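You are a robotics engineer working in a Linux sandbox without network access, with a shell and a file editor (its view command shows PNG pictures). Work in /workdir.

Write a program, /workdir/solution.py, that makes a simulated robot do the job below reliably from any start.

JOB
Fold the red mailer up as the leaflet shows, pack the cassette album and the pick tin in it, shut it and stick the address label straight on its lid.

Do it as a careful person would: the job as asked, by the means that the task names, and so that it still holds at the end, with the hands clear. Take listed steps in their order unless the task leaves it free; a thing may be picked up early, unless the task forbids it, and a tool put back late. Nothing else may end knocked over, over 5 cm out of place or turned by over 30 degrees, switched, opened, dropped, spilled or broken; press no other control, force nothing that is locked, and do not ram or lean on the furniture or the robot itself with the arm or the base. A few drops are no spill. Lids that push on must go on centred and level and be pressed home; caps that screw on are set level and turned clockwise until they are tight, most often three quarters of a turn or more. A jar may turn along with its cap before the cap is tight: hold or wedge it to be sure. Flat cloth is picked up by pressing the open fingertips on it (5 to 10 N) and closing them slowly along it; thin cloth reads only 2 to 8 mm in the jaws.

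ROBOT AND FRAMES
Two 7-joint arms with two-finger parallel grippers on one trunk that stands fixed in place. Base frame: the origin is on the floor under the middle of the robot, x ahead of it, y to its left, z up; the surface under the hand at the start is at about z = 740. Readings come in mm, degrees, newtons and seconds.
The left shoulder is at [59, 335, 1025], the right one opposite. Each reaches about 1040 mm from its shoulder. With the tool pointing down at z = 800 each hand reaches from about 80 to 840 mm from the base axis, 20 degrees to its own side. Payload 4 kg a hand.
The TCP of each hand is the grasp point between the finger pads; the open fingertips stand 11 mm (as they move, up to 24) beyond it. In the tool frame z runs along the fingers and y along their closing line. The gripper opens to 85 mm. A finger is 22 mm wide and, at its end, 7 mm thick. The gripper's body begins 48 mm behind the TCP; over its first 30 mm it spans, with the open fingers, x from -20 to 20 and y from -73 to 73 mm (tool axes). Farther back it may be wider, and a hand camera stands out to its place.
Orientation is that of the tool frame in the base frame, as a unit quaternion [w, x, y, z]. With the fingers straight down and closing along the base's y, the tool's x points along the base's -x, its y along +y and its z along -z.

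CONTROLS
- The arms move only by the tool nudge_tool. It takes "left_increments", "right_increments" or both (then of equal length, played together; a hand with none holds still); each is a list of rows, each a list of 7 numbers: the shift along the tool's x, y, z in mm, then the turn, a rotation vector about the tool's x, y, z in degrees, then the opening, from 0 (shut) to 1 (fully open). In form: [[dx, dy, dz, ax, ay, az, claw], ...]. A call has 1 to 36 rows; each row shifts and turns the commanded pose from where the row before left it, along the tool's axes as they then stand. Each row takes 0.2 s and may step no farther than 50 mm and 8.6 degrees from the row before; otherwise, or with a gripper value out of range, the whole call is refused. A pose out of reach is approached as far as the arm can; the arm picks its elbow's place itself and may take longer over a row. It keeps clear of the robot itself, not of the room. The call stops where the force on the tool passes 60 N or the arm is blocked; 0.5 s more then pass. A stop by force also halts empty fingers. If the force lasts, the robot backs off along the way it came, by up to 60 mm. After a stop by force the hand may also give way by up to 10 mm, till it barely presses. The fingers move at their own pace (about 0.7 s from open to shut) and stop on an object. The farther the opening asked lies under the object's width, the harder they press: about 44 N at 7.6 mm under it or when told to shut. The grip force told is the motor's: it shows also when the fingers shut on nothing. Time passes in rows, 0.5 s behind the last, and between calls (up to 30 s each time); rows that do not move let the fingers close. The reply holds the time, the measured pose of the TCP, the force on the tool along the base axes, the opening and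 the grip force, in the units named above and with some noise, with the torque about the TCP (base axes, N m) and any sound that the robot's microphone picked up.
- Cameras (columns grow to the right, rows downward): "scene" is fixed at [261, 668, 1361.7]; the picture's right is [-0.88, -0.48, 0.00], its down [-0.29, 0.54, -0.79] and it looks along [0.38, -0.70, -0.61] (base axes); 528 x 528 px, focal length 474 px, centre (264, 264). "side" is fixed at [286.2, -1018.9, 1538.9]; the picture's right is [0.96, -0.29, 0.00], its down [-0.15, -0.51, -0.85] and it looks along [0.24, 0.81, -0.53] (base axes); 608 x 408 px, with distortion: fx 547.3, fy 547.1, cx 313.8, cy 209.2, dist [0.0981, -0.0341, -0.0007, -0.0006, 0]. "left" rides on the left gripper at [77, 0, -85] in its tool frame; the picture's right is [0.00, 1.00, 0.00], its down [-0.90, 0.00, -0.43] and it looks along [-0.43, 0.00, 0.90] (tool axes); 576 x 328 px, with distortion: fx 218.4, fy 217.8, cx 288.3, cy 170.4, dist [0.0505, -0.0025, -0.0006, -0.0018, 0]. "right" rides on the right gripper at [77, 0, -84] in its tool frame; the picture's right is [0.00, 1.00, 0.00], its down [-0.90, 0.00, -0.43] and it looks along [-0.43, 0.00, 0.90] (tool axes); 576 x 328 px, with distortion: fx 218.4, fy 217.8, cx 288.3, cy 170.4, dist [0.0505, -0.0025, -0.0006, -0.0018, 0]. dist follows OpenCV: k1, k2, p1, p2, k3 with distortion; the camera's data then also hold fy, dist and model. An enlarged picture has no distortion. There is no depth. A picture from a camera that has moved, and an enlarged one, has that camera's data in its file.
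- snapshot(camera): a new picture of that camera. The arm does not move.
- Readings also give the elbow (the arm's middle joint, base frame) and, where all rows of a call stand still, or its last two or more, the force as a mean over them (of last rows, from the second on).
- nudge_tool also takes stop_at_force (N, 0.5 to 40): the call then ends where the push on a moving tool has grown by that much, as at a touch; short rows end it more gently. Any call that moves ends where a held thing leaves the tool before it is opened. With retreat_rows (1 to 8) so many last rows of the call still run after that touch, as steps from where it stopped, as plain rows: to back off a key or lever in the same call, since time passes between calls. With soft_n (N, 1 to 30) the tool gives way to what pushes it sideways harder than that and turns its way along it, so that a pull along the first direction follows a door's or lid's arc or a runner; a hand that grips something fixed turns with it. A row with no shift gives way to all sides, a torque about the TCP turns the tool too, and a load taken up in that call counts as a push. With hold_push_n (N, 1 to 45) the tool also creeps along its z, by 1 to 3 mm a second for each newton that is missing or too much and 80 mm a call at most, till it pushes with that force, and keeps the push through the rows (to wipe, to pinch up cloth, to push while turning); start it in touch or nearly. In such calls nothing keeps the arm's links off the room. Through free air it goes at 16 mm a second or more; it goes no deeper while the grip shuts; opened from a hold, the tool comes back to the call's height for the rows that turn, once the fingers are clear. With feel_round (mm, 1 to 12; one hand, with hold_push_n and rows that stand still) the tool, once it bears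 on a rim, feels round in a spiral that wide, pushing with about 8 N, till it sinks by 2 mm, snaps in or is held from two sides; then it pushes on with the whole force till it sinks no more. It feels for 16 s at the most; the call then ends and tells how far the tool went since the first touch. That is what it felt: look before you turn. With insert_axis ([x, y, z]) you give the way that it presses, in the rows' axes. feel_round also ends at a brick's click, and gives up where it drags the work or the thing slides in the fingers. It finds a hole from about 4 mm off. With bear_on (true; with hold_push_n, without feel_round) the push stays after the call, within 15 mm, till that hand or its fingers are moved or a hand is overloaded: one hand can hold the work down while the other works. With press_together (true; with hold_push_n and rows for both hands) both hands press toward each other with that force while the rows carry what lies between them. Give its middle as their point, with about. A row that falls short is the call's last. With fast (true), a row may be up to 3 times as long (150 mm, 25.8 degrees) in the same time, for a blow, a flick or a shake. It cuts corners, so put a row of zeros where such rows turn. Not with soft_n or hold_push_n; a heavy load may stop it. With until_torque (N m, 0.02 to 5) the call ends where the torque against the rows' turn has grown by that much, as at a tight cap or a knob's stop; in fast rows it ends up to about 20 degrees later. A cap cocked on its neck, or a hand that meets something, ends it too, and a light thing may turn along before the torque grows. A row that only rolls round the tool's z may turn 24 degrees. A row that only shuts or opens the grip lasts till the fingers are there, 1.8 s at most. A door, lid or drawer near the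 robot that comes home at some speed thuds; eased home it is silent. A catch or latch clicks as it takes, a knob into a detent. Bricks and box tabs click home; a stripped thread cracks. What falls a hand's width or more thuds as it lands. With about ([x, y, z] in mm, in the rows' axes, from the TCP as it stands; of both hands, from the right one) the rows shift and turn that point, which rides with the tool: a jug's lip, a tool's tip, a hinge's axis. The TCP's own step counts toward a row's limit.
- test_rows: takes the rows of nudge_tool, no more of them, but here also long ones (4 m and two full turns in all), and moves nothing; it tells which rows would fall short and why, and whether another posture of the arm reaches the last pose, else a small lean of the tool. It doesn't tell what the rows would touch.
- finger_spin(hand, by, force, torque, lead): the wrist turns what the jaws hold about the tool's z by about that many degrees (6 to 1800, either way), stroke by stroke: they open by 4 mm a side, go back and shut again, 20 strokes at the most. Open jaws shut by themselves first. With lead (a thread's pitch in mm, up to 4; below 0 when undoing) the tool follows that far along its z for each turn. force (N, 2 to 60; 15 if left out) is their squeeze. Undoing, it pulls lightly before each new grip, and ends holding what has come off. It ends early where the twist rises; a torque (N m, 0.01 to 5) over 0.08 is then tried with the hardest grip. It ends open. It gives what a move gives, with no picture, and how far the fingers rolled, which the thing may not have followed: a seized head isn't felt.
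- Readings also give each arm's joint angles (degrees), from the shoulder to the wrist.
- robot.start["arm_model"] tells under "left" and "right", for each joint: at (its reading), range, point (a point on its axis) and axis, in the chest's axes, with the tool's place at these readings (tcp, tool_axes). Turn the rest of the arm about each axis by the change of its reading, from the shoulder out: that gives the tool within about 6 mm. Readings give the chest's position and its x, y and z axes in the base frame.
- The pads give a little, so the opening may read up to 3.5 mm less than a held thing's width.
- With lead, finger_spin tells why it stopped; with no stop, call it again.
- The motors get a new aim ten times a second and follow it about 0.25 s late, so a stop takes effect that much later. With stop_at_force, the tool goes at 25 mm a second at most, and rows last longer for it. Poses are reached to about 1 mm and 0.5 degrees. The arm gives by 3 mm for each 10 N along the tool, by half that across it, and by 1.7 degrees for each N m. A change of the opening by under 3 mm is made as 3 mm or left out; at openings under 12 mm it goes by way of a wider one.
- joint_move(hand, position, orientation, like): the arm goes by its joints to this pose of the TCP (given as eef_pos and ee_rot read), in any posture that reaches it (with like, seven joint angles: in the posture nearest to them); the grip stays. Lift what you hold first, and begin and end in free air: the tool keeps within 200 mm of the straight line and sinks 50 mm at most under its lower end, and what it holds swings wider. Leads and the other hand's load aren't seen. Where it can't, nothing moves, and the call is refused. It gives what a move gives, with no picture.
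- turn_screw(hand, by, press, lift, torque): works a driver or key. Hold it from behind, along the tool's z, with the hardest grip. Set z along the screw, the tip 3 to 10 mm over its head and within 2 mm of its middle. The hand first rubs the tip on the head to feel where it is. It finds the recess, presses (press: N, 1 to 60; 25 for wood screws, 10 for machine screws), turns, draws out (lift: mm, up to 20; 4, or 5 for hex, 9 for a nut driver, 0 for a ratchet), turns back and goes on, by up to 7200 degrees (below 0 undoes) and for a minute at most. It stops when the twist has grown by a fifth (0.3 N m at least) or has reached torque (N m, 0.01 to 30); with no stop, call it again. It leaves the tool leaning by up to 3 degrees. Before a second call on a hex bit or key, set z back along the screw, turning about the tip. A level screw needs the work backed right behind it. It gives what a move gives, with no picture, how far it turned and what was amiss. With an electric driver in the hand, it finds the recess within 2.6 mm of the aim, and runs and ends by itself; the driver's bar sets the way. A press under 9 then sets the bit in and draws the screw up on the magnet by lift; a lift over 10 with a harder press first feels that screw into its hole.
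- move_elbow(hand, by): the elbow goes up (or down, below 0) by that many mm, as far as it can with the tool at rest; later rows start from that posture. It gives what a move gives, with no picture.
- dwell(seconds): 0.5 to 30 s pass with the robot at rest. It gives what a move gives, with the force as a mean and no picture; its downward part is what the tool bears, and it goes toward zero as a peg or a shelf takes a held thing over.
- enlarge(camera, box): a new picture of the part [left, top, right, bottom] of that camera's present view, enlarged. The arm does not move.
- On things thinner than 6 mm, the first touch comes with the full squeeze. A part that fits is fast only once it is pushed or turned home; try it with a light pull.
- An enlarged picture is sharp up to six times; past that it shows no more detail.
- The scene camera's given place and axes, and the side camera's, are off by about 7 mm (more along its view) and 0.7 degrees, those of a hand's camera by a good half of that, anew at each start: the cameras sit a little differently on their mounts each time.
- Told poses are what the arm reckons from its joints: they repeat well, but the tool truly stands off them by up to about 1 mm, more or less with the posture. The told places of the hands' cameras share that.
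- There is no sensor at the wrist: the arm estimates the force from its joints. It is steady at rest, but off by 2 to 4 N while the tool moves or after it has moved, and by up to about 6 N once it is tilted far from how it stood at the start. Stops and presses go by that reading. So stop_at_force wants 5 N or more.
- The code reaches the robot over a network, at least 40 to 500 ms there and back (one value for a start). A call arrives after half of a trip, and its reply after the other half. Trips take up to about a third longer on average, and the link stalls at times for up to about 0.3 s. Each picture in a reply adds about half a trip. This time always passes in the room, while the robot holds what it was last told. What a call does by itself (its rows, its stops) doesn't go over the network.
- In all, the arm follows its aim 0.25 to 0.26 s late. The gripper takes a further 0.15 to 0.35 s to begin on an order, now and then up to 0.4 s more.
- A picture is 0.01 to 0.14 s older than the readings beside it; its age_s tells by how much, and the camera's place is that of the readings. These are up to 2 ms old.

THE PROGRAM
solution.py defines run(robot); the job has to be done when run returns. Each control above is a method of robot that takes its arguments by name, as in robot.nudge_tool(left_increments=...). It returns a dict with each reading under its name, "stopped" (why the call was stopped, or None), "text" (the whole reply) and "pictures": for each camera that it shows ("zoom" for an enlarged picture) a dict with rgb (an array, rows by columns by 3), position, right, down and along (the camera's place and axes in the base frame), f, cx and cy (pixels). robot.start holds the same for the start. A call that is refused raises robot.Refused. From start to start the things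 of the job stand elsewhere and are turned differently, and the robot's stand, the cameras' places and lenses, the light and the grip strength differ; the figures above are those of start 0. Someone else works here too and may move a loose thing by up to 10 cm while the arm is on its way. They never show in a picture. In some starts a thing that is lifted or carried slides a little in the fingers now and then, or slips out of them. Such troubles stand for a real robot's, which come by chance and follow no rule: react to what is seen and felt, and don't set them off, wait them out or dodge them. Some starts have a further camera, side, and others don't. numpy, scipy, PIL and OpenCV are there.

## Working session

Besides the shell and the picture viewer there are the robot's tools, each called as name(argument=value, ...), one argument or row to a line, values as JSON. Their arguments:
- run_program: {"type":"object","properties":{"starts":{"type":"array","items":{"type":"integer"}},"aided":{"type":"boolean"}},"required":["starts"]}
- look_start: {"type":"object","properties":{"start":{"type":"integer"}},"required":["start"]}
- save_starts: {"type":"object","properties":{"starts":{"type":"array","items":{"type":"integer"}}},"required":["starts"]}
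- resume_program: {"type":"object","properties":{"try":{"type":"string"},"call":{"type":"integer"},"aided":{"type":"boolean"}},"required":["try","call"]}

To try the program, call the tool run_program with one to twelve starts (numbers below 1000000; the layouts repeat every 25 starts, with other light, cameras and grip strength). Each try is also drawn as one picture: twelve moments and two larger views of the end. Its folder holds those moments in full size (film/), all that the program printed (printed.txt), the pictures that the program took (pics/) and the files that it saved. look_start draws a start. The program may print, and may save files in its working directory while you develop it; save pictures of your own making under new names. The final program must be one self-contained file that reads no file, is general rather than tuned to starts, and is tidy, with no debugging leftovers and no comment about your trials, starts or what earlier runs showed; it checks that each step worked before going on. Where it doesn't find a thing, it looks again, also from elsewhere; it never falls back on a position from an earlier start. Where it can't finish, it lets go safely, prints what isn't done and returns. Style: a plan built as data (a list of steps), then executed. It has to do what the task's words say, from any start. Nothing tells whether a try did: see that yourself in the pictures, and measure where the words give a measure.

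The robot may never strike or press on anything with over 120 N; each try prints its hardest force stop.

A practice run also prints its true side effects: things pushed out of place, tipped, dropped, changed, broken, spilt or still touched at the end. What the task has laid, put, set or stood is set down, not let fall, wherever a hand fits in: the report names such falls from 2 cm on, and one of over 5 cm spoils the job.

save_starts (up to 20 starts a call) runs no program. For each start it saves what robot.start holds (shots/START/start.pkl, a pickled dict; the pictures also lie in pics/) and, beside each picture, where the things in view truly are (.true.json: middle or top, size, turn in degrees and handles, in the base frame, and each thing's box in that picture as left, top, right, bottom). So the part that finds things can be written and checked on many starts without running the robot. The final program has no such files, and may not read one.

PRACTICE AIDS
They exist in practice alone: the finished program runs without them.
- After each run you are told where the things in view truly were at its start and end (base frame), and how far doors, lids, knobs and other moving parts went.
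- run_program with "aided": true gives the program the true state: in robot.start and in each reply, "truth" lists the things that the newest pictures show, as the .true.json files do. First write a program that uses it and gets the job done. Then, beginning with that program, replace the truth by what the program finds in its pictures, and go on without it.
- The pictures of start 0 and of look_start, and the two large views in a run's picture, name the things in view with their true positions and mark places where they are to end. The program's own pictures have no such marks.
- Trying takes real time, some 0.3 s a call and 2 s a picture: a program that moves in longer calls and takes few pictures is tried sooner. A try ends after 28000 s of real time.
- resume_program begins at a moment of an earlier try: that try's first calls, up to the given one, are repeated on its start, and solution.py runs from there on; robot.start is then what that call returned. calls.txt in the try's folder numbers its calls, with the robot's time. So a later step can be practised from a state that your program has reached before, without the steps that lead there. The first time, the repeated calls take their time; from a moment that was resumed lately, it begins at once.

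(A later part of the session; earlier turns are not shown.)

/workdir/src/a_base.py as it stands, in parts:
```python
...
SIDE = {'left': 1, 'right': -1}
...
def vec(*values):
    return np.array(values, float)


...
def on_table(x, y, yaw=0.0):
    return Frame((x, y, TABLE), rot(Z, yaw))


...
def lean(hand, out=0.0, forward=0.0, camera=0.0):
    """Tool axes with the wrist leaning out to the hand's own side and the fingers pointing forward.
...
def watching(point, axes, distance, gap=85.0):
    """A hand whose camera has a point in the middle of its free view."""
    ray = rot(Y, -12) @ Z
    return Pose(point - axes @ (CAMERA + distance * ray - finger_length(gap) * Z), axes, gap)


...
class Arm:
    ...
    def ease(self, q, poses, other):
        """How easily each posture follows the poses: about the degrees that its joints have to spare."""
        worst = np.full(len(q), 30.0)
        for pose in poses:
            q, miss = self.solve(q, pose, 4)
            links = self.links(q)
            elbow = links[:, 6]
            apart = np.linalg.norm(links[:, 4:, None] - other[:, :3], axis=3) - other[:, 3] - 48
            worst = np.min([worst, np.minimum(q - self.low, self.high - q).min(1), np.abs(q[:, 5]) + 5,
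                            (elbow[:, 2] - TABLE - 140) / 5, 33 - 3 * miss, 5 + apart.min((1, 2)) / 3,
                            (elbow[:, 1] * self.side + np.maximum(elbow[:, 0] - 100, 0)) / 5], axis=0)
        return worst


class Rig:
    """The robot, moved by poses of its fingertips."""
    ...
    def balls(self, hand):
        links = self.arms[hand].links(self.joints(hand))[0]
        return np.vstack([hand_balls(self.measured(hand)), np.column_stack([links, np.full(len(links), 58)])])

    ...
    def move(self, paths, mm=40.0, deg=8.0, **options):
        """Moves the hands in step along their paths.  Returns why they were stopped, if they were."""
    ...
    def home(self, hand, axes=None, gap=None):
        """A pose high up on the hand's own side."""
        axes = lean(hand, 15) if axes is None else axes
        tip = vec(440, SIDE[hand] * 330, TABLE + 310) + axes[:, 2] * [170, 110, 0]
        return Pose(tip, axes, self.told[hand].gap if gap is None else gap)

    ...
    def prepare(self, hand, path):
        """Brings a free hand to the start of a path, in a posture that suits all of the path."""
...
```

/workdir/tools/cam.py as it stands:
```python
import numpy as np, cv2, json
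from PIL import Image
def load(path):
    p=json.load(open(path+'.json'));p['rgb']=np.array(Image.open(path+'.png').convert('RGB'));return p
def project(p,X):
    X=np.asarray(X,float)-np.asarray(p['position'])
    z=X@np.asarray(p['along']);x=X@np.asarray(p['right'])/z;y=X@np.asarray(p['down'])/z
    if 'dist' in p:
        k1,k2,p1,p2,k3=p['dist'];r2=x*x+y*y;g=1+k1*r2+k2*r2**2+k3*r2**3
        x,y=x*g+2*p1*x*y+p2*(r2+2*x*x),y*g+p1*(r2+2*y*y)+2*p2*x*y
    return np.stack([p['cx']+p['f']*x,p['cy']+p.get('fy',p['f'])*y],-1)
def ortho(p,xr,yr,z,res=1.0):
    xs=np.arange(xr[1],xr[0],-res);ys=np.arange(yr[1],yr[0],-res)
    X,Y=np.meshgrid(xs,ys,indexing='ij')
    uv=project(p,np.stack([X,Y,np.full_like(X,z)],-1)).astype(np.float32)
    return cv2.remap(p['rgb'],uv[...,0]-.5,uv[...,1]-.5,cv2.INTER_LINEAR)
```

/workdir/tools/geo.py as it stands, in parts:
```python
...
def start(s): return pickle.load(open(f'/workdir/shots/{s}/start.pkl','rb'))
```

View /workdir/view/sheet.png

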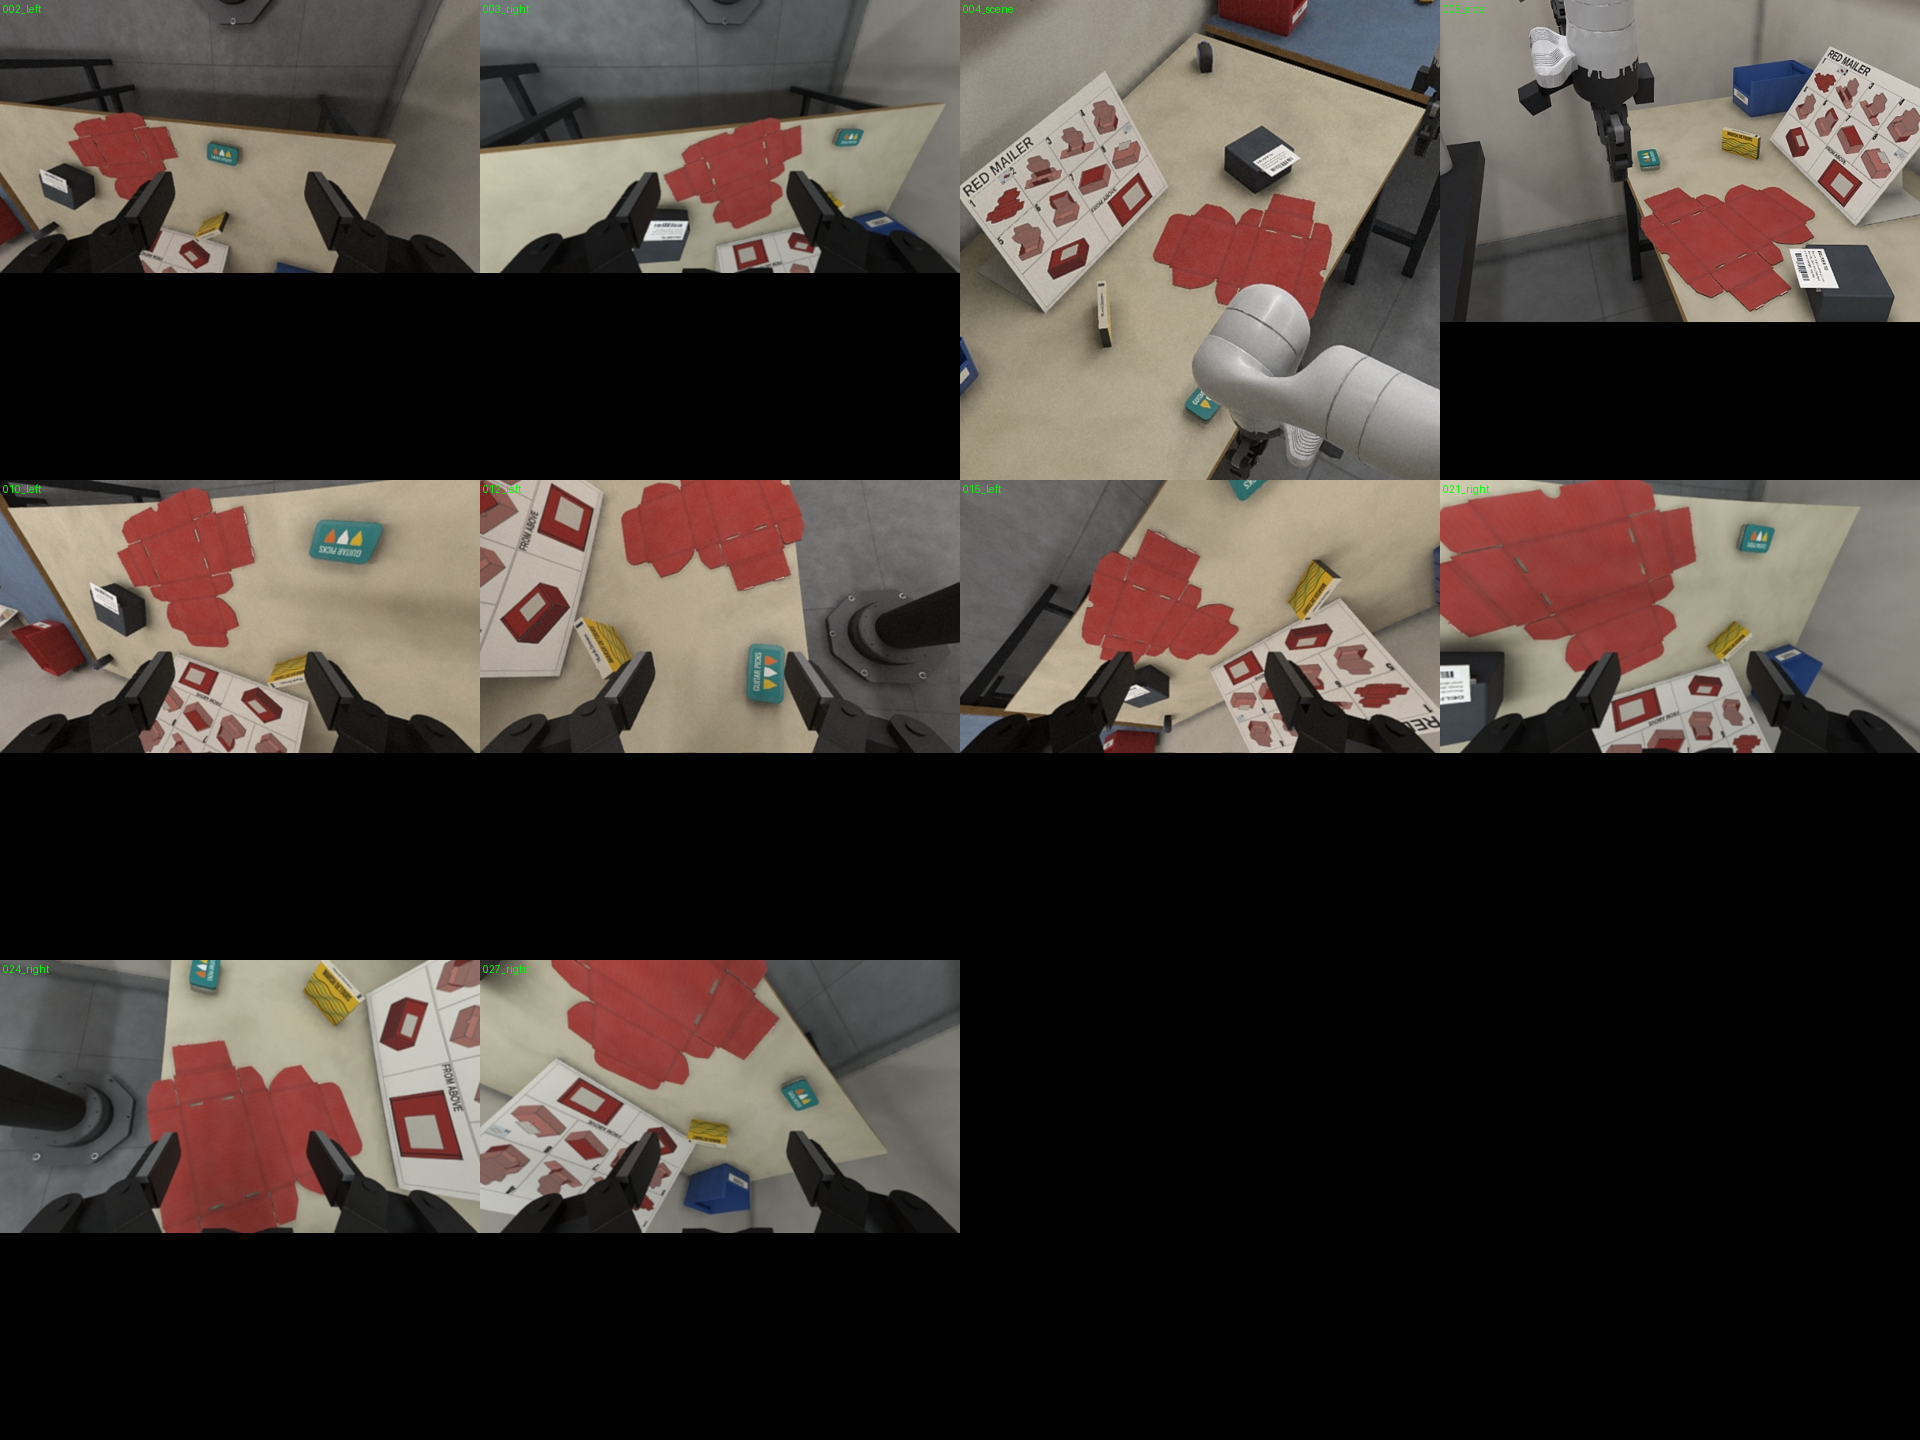

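```bash
cd /workdir; cat > /tmp/w.py <<'E'
import sys;sys.path[:0]=['/workdir/tools']
import cam,numpy as np,cv2,pickle,geo
from PIL import Image
S=pickle.load(open('runs/067_start5/shots.pkl','rb'))
ims=[]
for z in(740,0):
    im=cam.ortho(S[0]['pic'],(-200,1100),(-900,1300),z,3.0).copy()
    for y in range(-800,1300,200):
        c=int((1300-y)/3);cv2.line(im,(c,0),(c,8),(0,255,0));cv2.putText(im,str(y),(c-12,20),0,.35,(0,255,0))
    for x in range(0,1100,200):
        r=int((1100-x)/3);cv2.putText(im,'-'+str(x),(0,r+3),0,.35,(0,255,0))
    ims.append(im)
row=[np.hstack(ims)]
ims=[]
for s in(11,3):
    im=cam.ortho(geo.start(s)['pictures']['left'],(-200,1100),(-900,1300),0,3.0).copy()
    ims.append(im)
row.append(np.hstack(ims))
Image.fromarray(np.vstack(row)).save('view/sheet.png')
E
python3 /tmp/w.py
```

```text
(no output)
```

View /workdir/view/sheet.png

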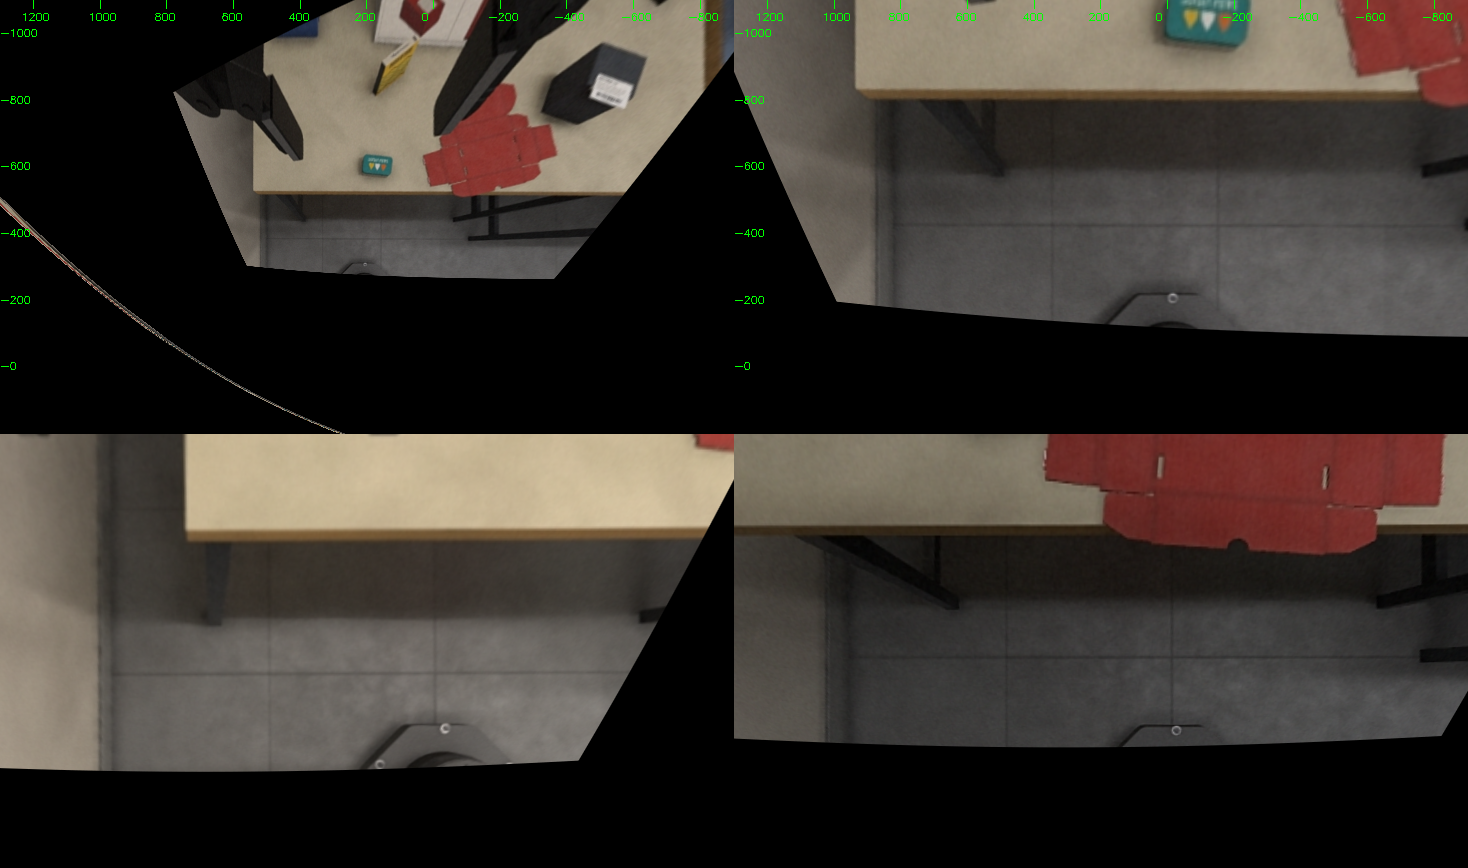

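```bash
cd /workdir && python3 - <<'E'
s=open('src/a_base.py').read()
s=s.replace("""(elbow[:, 1] * self.side + np.maximum(elbow[:, 0] - 100, 0)) / 5], axis=0)""","""(780 - elbow[:, 1] * self.side) / 4,
                            (elbow[:, 1] * self.side + np.maximum(elbow[:, 0] - 100, 0)) / 5], axis=0)""")
open('src/a_base.py','w').write(s)
E
cat > solution.py <<'E'
import sys,time,pickle
sys.path[:0]=['/workdir/src']
from a_base import *
def run(robot):
    t0=time.time();g=Rig(robot);shots=[];T={t['name']:t for t in robot.start['truth']}
    def shot(cam,tag,box=None):
        r=robot.snapshot(camera=cam) if box is None else robot.enlarge(camera=cam,box=box)
        T.update({t['name']:t for t in r.get('truth',[])})
        shots.append(dict(cam=cam,tag=tag,pic=r['pictures'][cam if box is None else 'zoom'],balls=np.vstack([g.balls(h) for h in SIDE])))
    g.move({h:[g.home(h,gap=85)] for h in SIDE})
    for h in SIDE: shot(h,'home')
    for cam in ('scene','side'):
        if cam in robot.start['pictures']: shot(cam,'fixed')
    m=T['red mailer'];C=on_table(*m['centre'][:2],m['yaw']+90)([60,0,0])
    for h in SIDE:
        ps=[watching(C,lean(h,15,5,0),420),watching(C,lean(h,35,10,90),400),watching(C,lean(h,10,20,-45),400)]
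        for i,p in enumerate(ps):
            g.prepare(h,[p]);shot(h,'blank')
            if i==0 and h=='left': shot(h,'zoom',[130,10,290,130]);shot(h,'zoom',[280,10,440,130]);shot(h,'zoom',[190,100,390,220])
        for n in (['cassette album','pick tin'] if h=='left' else ['address label']):
            for R in (lean(h,0,20,0),lean(h,25,15,-30) if h=='left' else lean(h,25,10,60)):
                g.prepare(h,[watching(vec(*T[n]['centre']),R,260)]);shot(h,n)
        g.prepare(h,[g.home(h)])
    pickle.dump((shots,T),open('shots.pkl','wb'))
E
```

```text
(no output)
```

run_program(
  starts=[5,6,18,14],
  aided=true,
)

```text
start 5: the program ran to its end; ended at 137 s after 50 calls; force stops 0; side effects: none; picture: runs/068_start5/film.png
truly, at the start (base frame, mm): red mailer middle [637.0, -169.0, 741.0], turned -76.0 degrees; cassette album middle [853.0, 137.0, 774.0], turned -51.0 degrees; red mailer inside top [641.0, -168.0, 743.0], turned -76.0 degrees; pick tin middle [598.0, 176.0, 750.0], turned -96.0 degrees; address label middle [745.0, -376.0, 816.0], turned -109.0 degrees; red mailer right front ear middle [587.0, -293.0, 741.0], turned to -0.0 degrees (shut 90.0, open 0.0); red mailer right inner wall middle [678.0, -335.0, 741.0], turned to 0.0 degrees (shut 90.0, open 0.0); red mailer right wall top middle [672.0, -307.0, 741.0], turned to 0.0 degrees (shut 90.0, open 0.0); red mailer right outer wall middle [665.0, -279.0, 741.0], turned to -0.0 degrees (shut 90.0, open 0.0); red mailer front wall middle [560.0, -188.0, 741.0], turned to 0.0 degrees (shut 90.0, open 0.0); red mailer left inner wall middle [596.0, -2.0, 741.0], turned to 0.0 degrees (shut 90.0, open 0.0); red mailer left wall top middle [603.0, -30.0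, 741.0], turned to 0.0 degrees (shut 90.0, open 0.0); red mailer left front ear middle [535.0, -82.0, 741.0], turned to -0.0 degrees (shut 90.0, open 0.0); red mailer left outer wall middle [610.0, -58.0, 741.0], turned to -0.0 degrees (shut 90.0, open 0.0); red mailer right back ear middle [739.0, -255.0, 741.0], turned to 0.0 degrees (shut 90.0, open 0.0); label feeder middle [795.0, -393.0, 777.0], turned -109.0 degrees
truly, at the end (base frame, mm): red mailer middle [637.0, -169.0, 741.0], turned -76.0 degrees; cassette album middle [853.0, 137.0, 774.0], turned -51.0 degrees; red mailer inside top [641.0, -168.0, 743.0], turned -76.0 degrees; pick tin middle [598.0, 176.0, 750.0], turned -96.0 degrees; address label middle [745.0, -376.0, 816.0], turned -109.0 degrees; red mailer right front ear middle [587.0, -293.0, 741.0], turned to -0.0 degrees (shut 90.0, open 0.0); red mailer front wall middle [560.0, -188.0, 741.0], turned to 0.0 degrees (shut 90.0, open 0.0); red mailer right outer wall middle [665.0, -279.0, 741.0], turned to -0.0 degrees (shut 90.0, open 0.0); red mailer right wall top middle [672.0, -307.0, 741.0], turned to 0.0 degrees (shut 90.0, open 0.0); red mailer right inner wall middle [678.0, -335.0, 741.0], turned to 0.0 degrees (shut 90.0, open 0.0); red mailer left front ear middle [535.0, -82.0, 741.0], turned to -0.0 degrees (shut 90.0, open 0.0); red mailer left outer wall middle [610.0, -58.0, 741.0], turned to -0.0 degrees (shut 90.0, open 0.0); red mailer right back ear middle [739.0, -255.0, 741.0], turned to 0.0 degrees (shut 90.0, open 0.0); red mailer back wall middle [715.0, -149.0, 741.0], turned to -0.0 degrees (shut 90.0, open 0.0)
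truly, parts that move: red mailer right front ear turns from 90 (shut) to 0 (open) degrees: -0 at the start, -0 to -0 on the way, -0 at the end; red mailer right inner wall turns from 90 (shut) to 0 (open) degrees: 0 at the start, 0 to 0 on the way, 0 at the end; red mailer right wall top turns from 90 (shut) to 0 (open) degrees: 0 at the start, 0 to 0 on the way, 0 at the end; red mailer right outer wall turns from 90 (shut) to 0 (open) degrees: -0 at the start, -0 to -0 on the way, -0 at the end; red mailer front wall turns from 90 (shut) to 0 (open) degrees: 0 at the start, 0 to 0 on the way, 0 at the end; red mailer left inner wall turns from 90 (shut) to 0 (open) degrees: 0 at the start, 0 to 0 on the way, 0 at the end; red mailer left wall top turns from 90 (shut) to 0 (open) degrees: 0 at the start, 0 to 0 on the way, 0 at the end; red mailer left front ear turns from 90 (shut) to 0 (open) degrees: -0 at the start, -0 to -0 on the way, -0 at the end

start 6: the program ran to its end; ended at 78 s after 42 calls; force stops 0; side effects: none; picture: runs/068_start6/film.png
truly, at the start (base frame, mm): red mailer middle [622.0, 0.0, 741.0], turned -103.0 degrees; cassette album middle [755.0, 170.0, 774.0], turned -77.0 degrees; red mailer inside top [626.0, -1.0, 743.0], turned -103.0 degrees; pick tin middle [731.0, 318.0, 750.0], turned -82.0 degrees; address label middle [770.0, -359.0, 816.0], turned -112.0 degrees; red mailer right inner wall middle [585.0, -167.0, 741.0], turned to 0.0 degrees (shut 90.0, open 0.0); red mailer right front ear middle [522.0, -89.0, 741.0], turned to -0.0 degrees (shut 90.0, open 0.0); red mailer right wall top middle [591.0, -140.0, 741.0], turned to 0.0 degrees (shut 90.0, open 0.0); red mailer right outer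 wall middle [597.0, -112.0, 741.0], turned to -0.0 degrees (shut 90.0, open 0.0); red mailer left front ear middle [570.0, 122.0, 741.0], turned to -0.0 degrees (shut 90.0, open 0.0); red mailer left inner wall middle [660.0, 167.0, 741.0], turned to 0.0 degrees (shut 90.0, open 0.0); red mailer right back ear middle [675.0, -123.0, 741.0], turned to 0.0 degrees (shut 90.0, open 0.0); red mailer left wall top middle [654.0, 139.0, 741.0], turned to 0.0 degrees (shut 90.0, open 0.0); red mailer left outer wall middle [647.0, 111.0, 741.0], turned to -0.0 degrees (shut 90.0, open 0.0); red mailer front wall middle [545.0, 17.0, 741.0], turned to -0.0 degrees (shut 90.0, open 0.0); red mailer back wall middle [700.0, -18.0, 741.0], turned to -0.0 degrees (shut 90.0, open 0.0)
truly, at the end (base frame, mm): red mailer middle [622.0, 0.0, 741.0], turned -103.0 degrees; cassette album middle [755.0, 170.0, 774.0], turned -77.0 degrees; red mailer inside top [626.0, -1.0, 743.0], turned -103.0 degrees; pick tin middle [731.0, 318.0, 750.0], turned -82.0 degrees; address label middle [770.0, -359.0, 816.0], turned -112.0 degrees; red mailer right inner wall middle [585.0, -167.0, 741.0], turned to 0.0 degrees (shut 90.0, open 0.0); red mailer left front ear middle [570.0, 122.0, 741.0], turned to -0.0 degrees (shut 90.0, open 0.0); red mailer right wall top middle [591.0, -140.0, 741.0], turned to 0.0 degrees (shut 90.0, open 0.0); red mailer right front ear middle [522.0, -89.0, 741.0], turned to -0.0 degrees (shut 90.0, open 0.0); red mailer right outer wall middle [597.0, -112.0, 741.0], turned to -0.0 degrees (shut 90.0, open 0.0); red mailer left inner wall middle [660.0, 167.0, 741.0], turned to 0.0 degrees (shut 90.0, open 0.0); red mailer left wall top middle [654.0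, 139.0, 741.0], turned to 0.0 degrees (shut 90.0, open 0.0); red mailer left outer wall middle [647.0, 111.0, 741.0], turned to -0.0 degrees (shut 90.0, open 0.0); red mailer right back ear middle [675.0, -123.0, 741.0], turned to 0.0 degrees (shut 90.0, open 0.0); red mailer front wall middle [545.0, 17.0, 741.0], turned to -0.0 degrees (shut 90.0, open 0.0)
truly, parts that move: red mailer right inner wall turns from 90 (shut) to 0 (open) degrees: 0 at the start, 0 to 0 on the way, 0 at the end; red mailer right front ear turns from 90 (shut) to 0 (open) degrees: -0 at the start, -0 to -0 on the way, -0 at the end; red mailer right wall top turns from 90 (shut) to 0 (open) degrees: 0 at the start, 0 to 0 on the way, 0 at the end; red mailer right outer wall turns from 90 (shut) to 0 (open) degrees: -0 at the start, -0 to -0 on the way, -0 at the end; red mailer left front ear turns from 90 (shut) to 0 (open) degrees: -0 at the start, -0 to -0 on the way, -0 at the end; red mailer left inner wall turns from 90 (shut) to 0 (open) degrees: 0 at the start, 0 to 0 on the way, 0 at the end; red mailer right back ear turns from 90 (shut) to 0 (open) degrees: 0 at the start, 0 to 0 on the way, 0 at the end; red mailer left wall top turns from 90 (shut) to 0 (open) degrees: 0 at the start, 0 to 0 on the way, 0 at the end

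start 18: the program ran to its end; ended at 78 s after 42 calls; force stops 0; side effects: none; picture: runs/068_start18/film.png
truly, at the start (base frame, mm): red mailer middle [626.0, -30.0, 741.0], turned -74.0 degrees; cassette album middle [781.0, 236.0, 774.0], turned -110.0 degrees; red mailer inside top [629.0, -29.0, 743.0], turned -74.0 degrees; pick tin middle [542.0, 293.0, 750.0], turned -101.0 degrees; address label middle [571.0, -350.0, 816.0], turned -76.0 degrees; label feeder middle [623.0, -338.0, 777.0], turned -76.0 degrees; red mailer left inner wall middle [578.0, 134.0, 741.0], turned to 0.0 degrees (shut 90.0, open 0.0); red mailer right front ear middle [581.0, -156.0, 741.0], turned to -0.0 degrees (shut 90.0, open 0.0); red mailer left wall top middle [586.0, 107.0, 741.0], turned to 0.0 degrees (shut 90.0, open 0.0); red mailer left front ear middle [520.0, 52.0, 741.0], turned to -0.0 degrees (shut 90.0, open 0.0); red mailer left outer wall middle [594.0, 79.0, 741.0], turned to -0.0 degrees (shut 90.0, open 0.0); red mailer right inner wall middle [673.0, -194.0, 741.0], turned to 0.0 degrees (shut 90.0, open 0.0); red mailer right wall top middle [665.0, -167.0, 741.0], turned to 0.0 degrees (shut 90.0, open 0.0); red mailer right outer wall middle [657.0, -139.0, 741.0], turned to -0.0 degrees (shut 90.0, open 0.0); red mailer front wall middle [549.0, -52.0, 741.0], turned to 0.0 degrees (shut 90.0, open 0.0); red mailer left back ear middle [670.0, 96.0, 741.0], turned to 0.0 degrees (shut 90.0, open 0.0)
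truly, at the end (base frame, mm): red mailer middle [626.0, -30.0, 741.0], turned -74.0 degrees; cassette album middle [781.0, 236.0, 774.0], turned -110.0 degrees; red mailer inside top [629.0, -29.0, 743.0], turned -74.0 degrees; pick tin middle [542.0, 293.0, 750.0], turned -101.0 degrees; address label middle [571.0, -350.0, 816.0], turned -76.0 degrees; label feeder middle [623.0, -338.0, 777.0], turned -76.0 degrees; red mailer right front ear middle [581.0, -156.0, 741.0], turned to -0.0 degrees (shut 90.0, open 0.0); red mailer left inner wall middle [578.0, 134.0, 741.0], turned to 0.0 degrees (shut 90.0, open 0.0); red mailer left wall top middle [586.0, 107.0, 741.0], turned to 0.0 degrees (shut 90.0, open 0.0); red mailer right inner wall middle [673.0, -194.0, 741.0], turned to 0.0 degrees (shut 90.0, open 0.0); red mailer right wall top middle [665.0, -167.0, 741.0], turned to 0.0 degrees (shut 90.0, open 0.0); red mailer left front ear middle [520.0, 52.0, 741.0], turned to -0.0 degrees (shut 90.0, open 0.0); red mailer left outer wall middle [594.0, 79.0, 741.0], turned to -0.0 degrees (shut 90.0, open 0.0); red mailer right outer wall middle [657.0, -139.0, 741.0], turned to -0.0 degrees (shut 90.0, open 0.0); red mailer front wall middle [549.0, -52.0, 741.0], turned to 0.0 degrees (shut 90.0, open 0.0); red mailer left back ear middle [670.0, 96.0, 741.0], turned to 0.0 degrees (shut 90.0, open 0.0)
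truly, parts that move: red mailer left inner wall turns from 90 (shut) to 0 (open) degrees: 0 at the start, 0 to 0 on the way, 0 at the end; red mailer right front ear turns from 90 (shut) to 0 (open) degrees: -0 at the start, -0 to -0 on the way, -0 at the end; red mailer left wall top turns from 90 (shut) to 0 (open) degrees: 0 at the start, 0 to 0 on the way, 0 at the end; red mailer left front ear turns from 90 (shut) to 0 (open) degrees: -0 at the start, -0 to -0 on the way, -0 at the end; red mailer left outer wall turns from 90 (shut) to 0 (open) degrees: -0 at the start, -0 to -0 on the way, -0 at the end; red mailer right inner wall turns from 90 (shut) to 0 (open) degrees: 0 at the start, 0 to 0 on the way, 0 at the end; red mailer right wall top turns from 90 (shut) to 0 (open) degrees: 0 at the start, 0 to 0 on the way, 0 at the end; red mailer right outer wall turns from 90 (shut) to 0 (open) degrees: -0 at the start, -0 to -0 on the way, -0 at the end

start 14: the program ran to its end; ended at 89 s after 44 calls; force stops 0; side effects: none; picture: runs/068_start14/film.png
truly, at the start (base frame, mm): red mailer middle [613.0, -23.0, 741.0], turned -115.0 degrees; cassette album middle [729.0, 234.0, 774.0], turned -83.0 degrees; red mailer inside top [616.0, -25.0, 743.0], turned -115.0 degrees; pick tin middle [545.0, 286.0, 750.0], turned -88.0 degrees; address label middle [788.0, -247.0, 816.0], turned -114.0 degrees; red mailer right inner wall middle [542.0, -179.0, 741.0], turned to 0.0 degrees (shut 90.0, open 0.0); red mailer right wall top middle [553.0, -153.0, 741.0], turned to 0.0 degrees (shut 90.0, open 0.0); red mailer right outer wall middle [565.0, -127.0, 741.0], turned to -0.0 degrees (shut 90.0, open 0.0); red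 mailer right front ear middle [497.0, -89.0, 741.0], turned to -0.0 degrees (shut 90.0, open 0.0); red mailer right back ear middle [639.0, -154.0, 741.0], turned to 0.0 degrees (shut 90.0, open 0.0); red mailer left front ear middle [587.0, 108.0, 741.0], turned to -0.0 degrees (shut 90.0, open 0.0); red mailer front wall middle [541.0, 10.0, 741.0], turned to 0.0 degrees (shut 90.0, open 0.0); red mailer right lid wing middle [717.0, -176.0, 741.0], turned to 0.0 degrees (shut 90.0, open 0.0); red mailer back wall middle [685.0, -56.0, 741.0], turned to -0.0 degrees (shut 90.0, open 0.0); red mailer left inner wall middle [684.0, 133.0, 741.0], turned to 0.0 degrees (shut 90.0, open 0.0); red mailer left wall top middle [672.0, 107.0, 741.0], turned to 0.0 degrees (shut 90.0, open 0.0)
truly, at the end (base frame, mm): red mailer middle [613.0, -23.0, 741.0], turned -115.0 degrees; cassette album middle [729.0, 234.0, 774.0], turned -83.0 degrees; red mailer inside top [616.0, -25.0, 743.0], turned -115.0 degrees; pick tin middle [545.0, 286.0, 750.0], turned -88.0 degrees; address label middle [788.0, -247.0, 816.0], turned -114.0 degrees; red mailer right inner wall middle [542.0, -179.0, 741.0], turned to 0.0 degrees (shut 90.0, open 0.0); red mailer right wall top middle [553.0, -153.0, 741.0], turned to 0.0 degrees (shut 90.0, open 0.0); red mailer right outer wall middle [565.0, -127.0, 741.0], turned to -0.0 degrees (shut 90.0, open 0.0); red mailer right front ear middle [497.0, -89.0, 741.0], turned to -0.0 degrees (shut 90.0, open 0.0); red mailer left front ear middle [587.0, 108.0, 741.0], turned to -0.0 degrees (shut 90.0, open 0.0); red mailer right back ear middle [639.0, -154.0, 741.0], turned to 0.0 degrees (shut 90.0, open 0.0); red mailer left inner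 wall middle [684.0, 133.0, 741.0], turned to 0.0 degrees (shut 90.0, open 0.0); red mailer left wall top middle [672.0, 107.0, 741.0], turned to 0.0 degrees (shut 90.0, open 0.0); red mailer right lid wing middle [717.0, -176.0, 741.0], turned to 0.0 degrees (shut 90.0, open 0.0); red mailer front wall middle [541.0, 10.0, 741.0], turned to 0.0 degrees (shut 90.0, open 0.0); red mailer left outer wall middle [660.0, 81.0, 741.0], turned to -0.0 degrees (shut 90.0, open 0.0)
truly, parts that move: red mailer right inner wall turns from 90 (shut) to 0 (open) degrees: 0 at the start, 0 to 0 on the way, 0 at the end; red mailer right wall top turns from 90 (shut) to 0 (open) degrees: 0 at the start, 0 to 0 on the way, 0 at the end; red mailer right outer wall turns from 90 (shut) to 0 (open) degrees: -0 at the start, -0 to -0 on the way, -0 at the end; red mailer right front ear turns from 90 (shut) to 0 (open) degrees: -0 at the start, -0 to -0 on the way, -0 at the end; red mailer right back ear turns from 90 (shut) to 0 (open) degrees: 0 at the start, 0 to 0 on the way, 0 at the end; red mailer left front ear turns from 90 (shut) to 0 (open) degrees: -0 at the start, -0 to -0 on the way, -0 at the end; red mailer front wall turns from 90 (shut) to 0 (open) degrees: 0 at the start, 0 to 0 on the way, 0 at the end; red mailer right lid wing turns from 90 (shut) to 0 (open) degrees: 0 at the start, 0 to 0 on the way, 0 at the end
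```

```bash
cd /workdir; cat > /tmp/w.py <<'E'
import pickle,numpy as np
from PIL import Image
S,T=pickle.load(open('runs/068_start6/shots.pkl','rb'))
W=Image.new('RGB',(1728,1100))
z=[s for s in S if s['tag']=='zoom']
for j,s in enumerate(z):
    i=Image.fromarray(s['pic']['rgb']);print(i.size,{k:v for k,v in s['pic'].items() if k!='rgb'} if j==0 else '');i.thumbnail((576,444));W.paste(i,(j*576,0))
for j,s in enumerate([s for s in S if s['tag'] in('cassette album','pick tin','address label')]):
    W.paste(Image.fromarray(s['pic']['rgb']),(j%3*576,444+j//3*328))
W.save('view/sheet.png')
E
python3 /tmp/w.py
```

```text
(576, 326) {'position': array([ 558.7,   92.2, 1127.1]), 'right': array([ 0.0225,  0.9662, -0.2569]), 'down': array([0.8618, 0.1115, 0.495 ]), 'along': array([ 0.5069, -0.2324, -0.83  ]), 'f': 607.3, 'cx': 498.9, 'cy': 435.7, 'age_s': 0.028}
(576, 326) 
(576, 326) 
```

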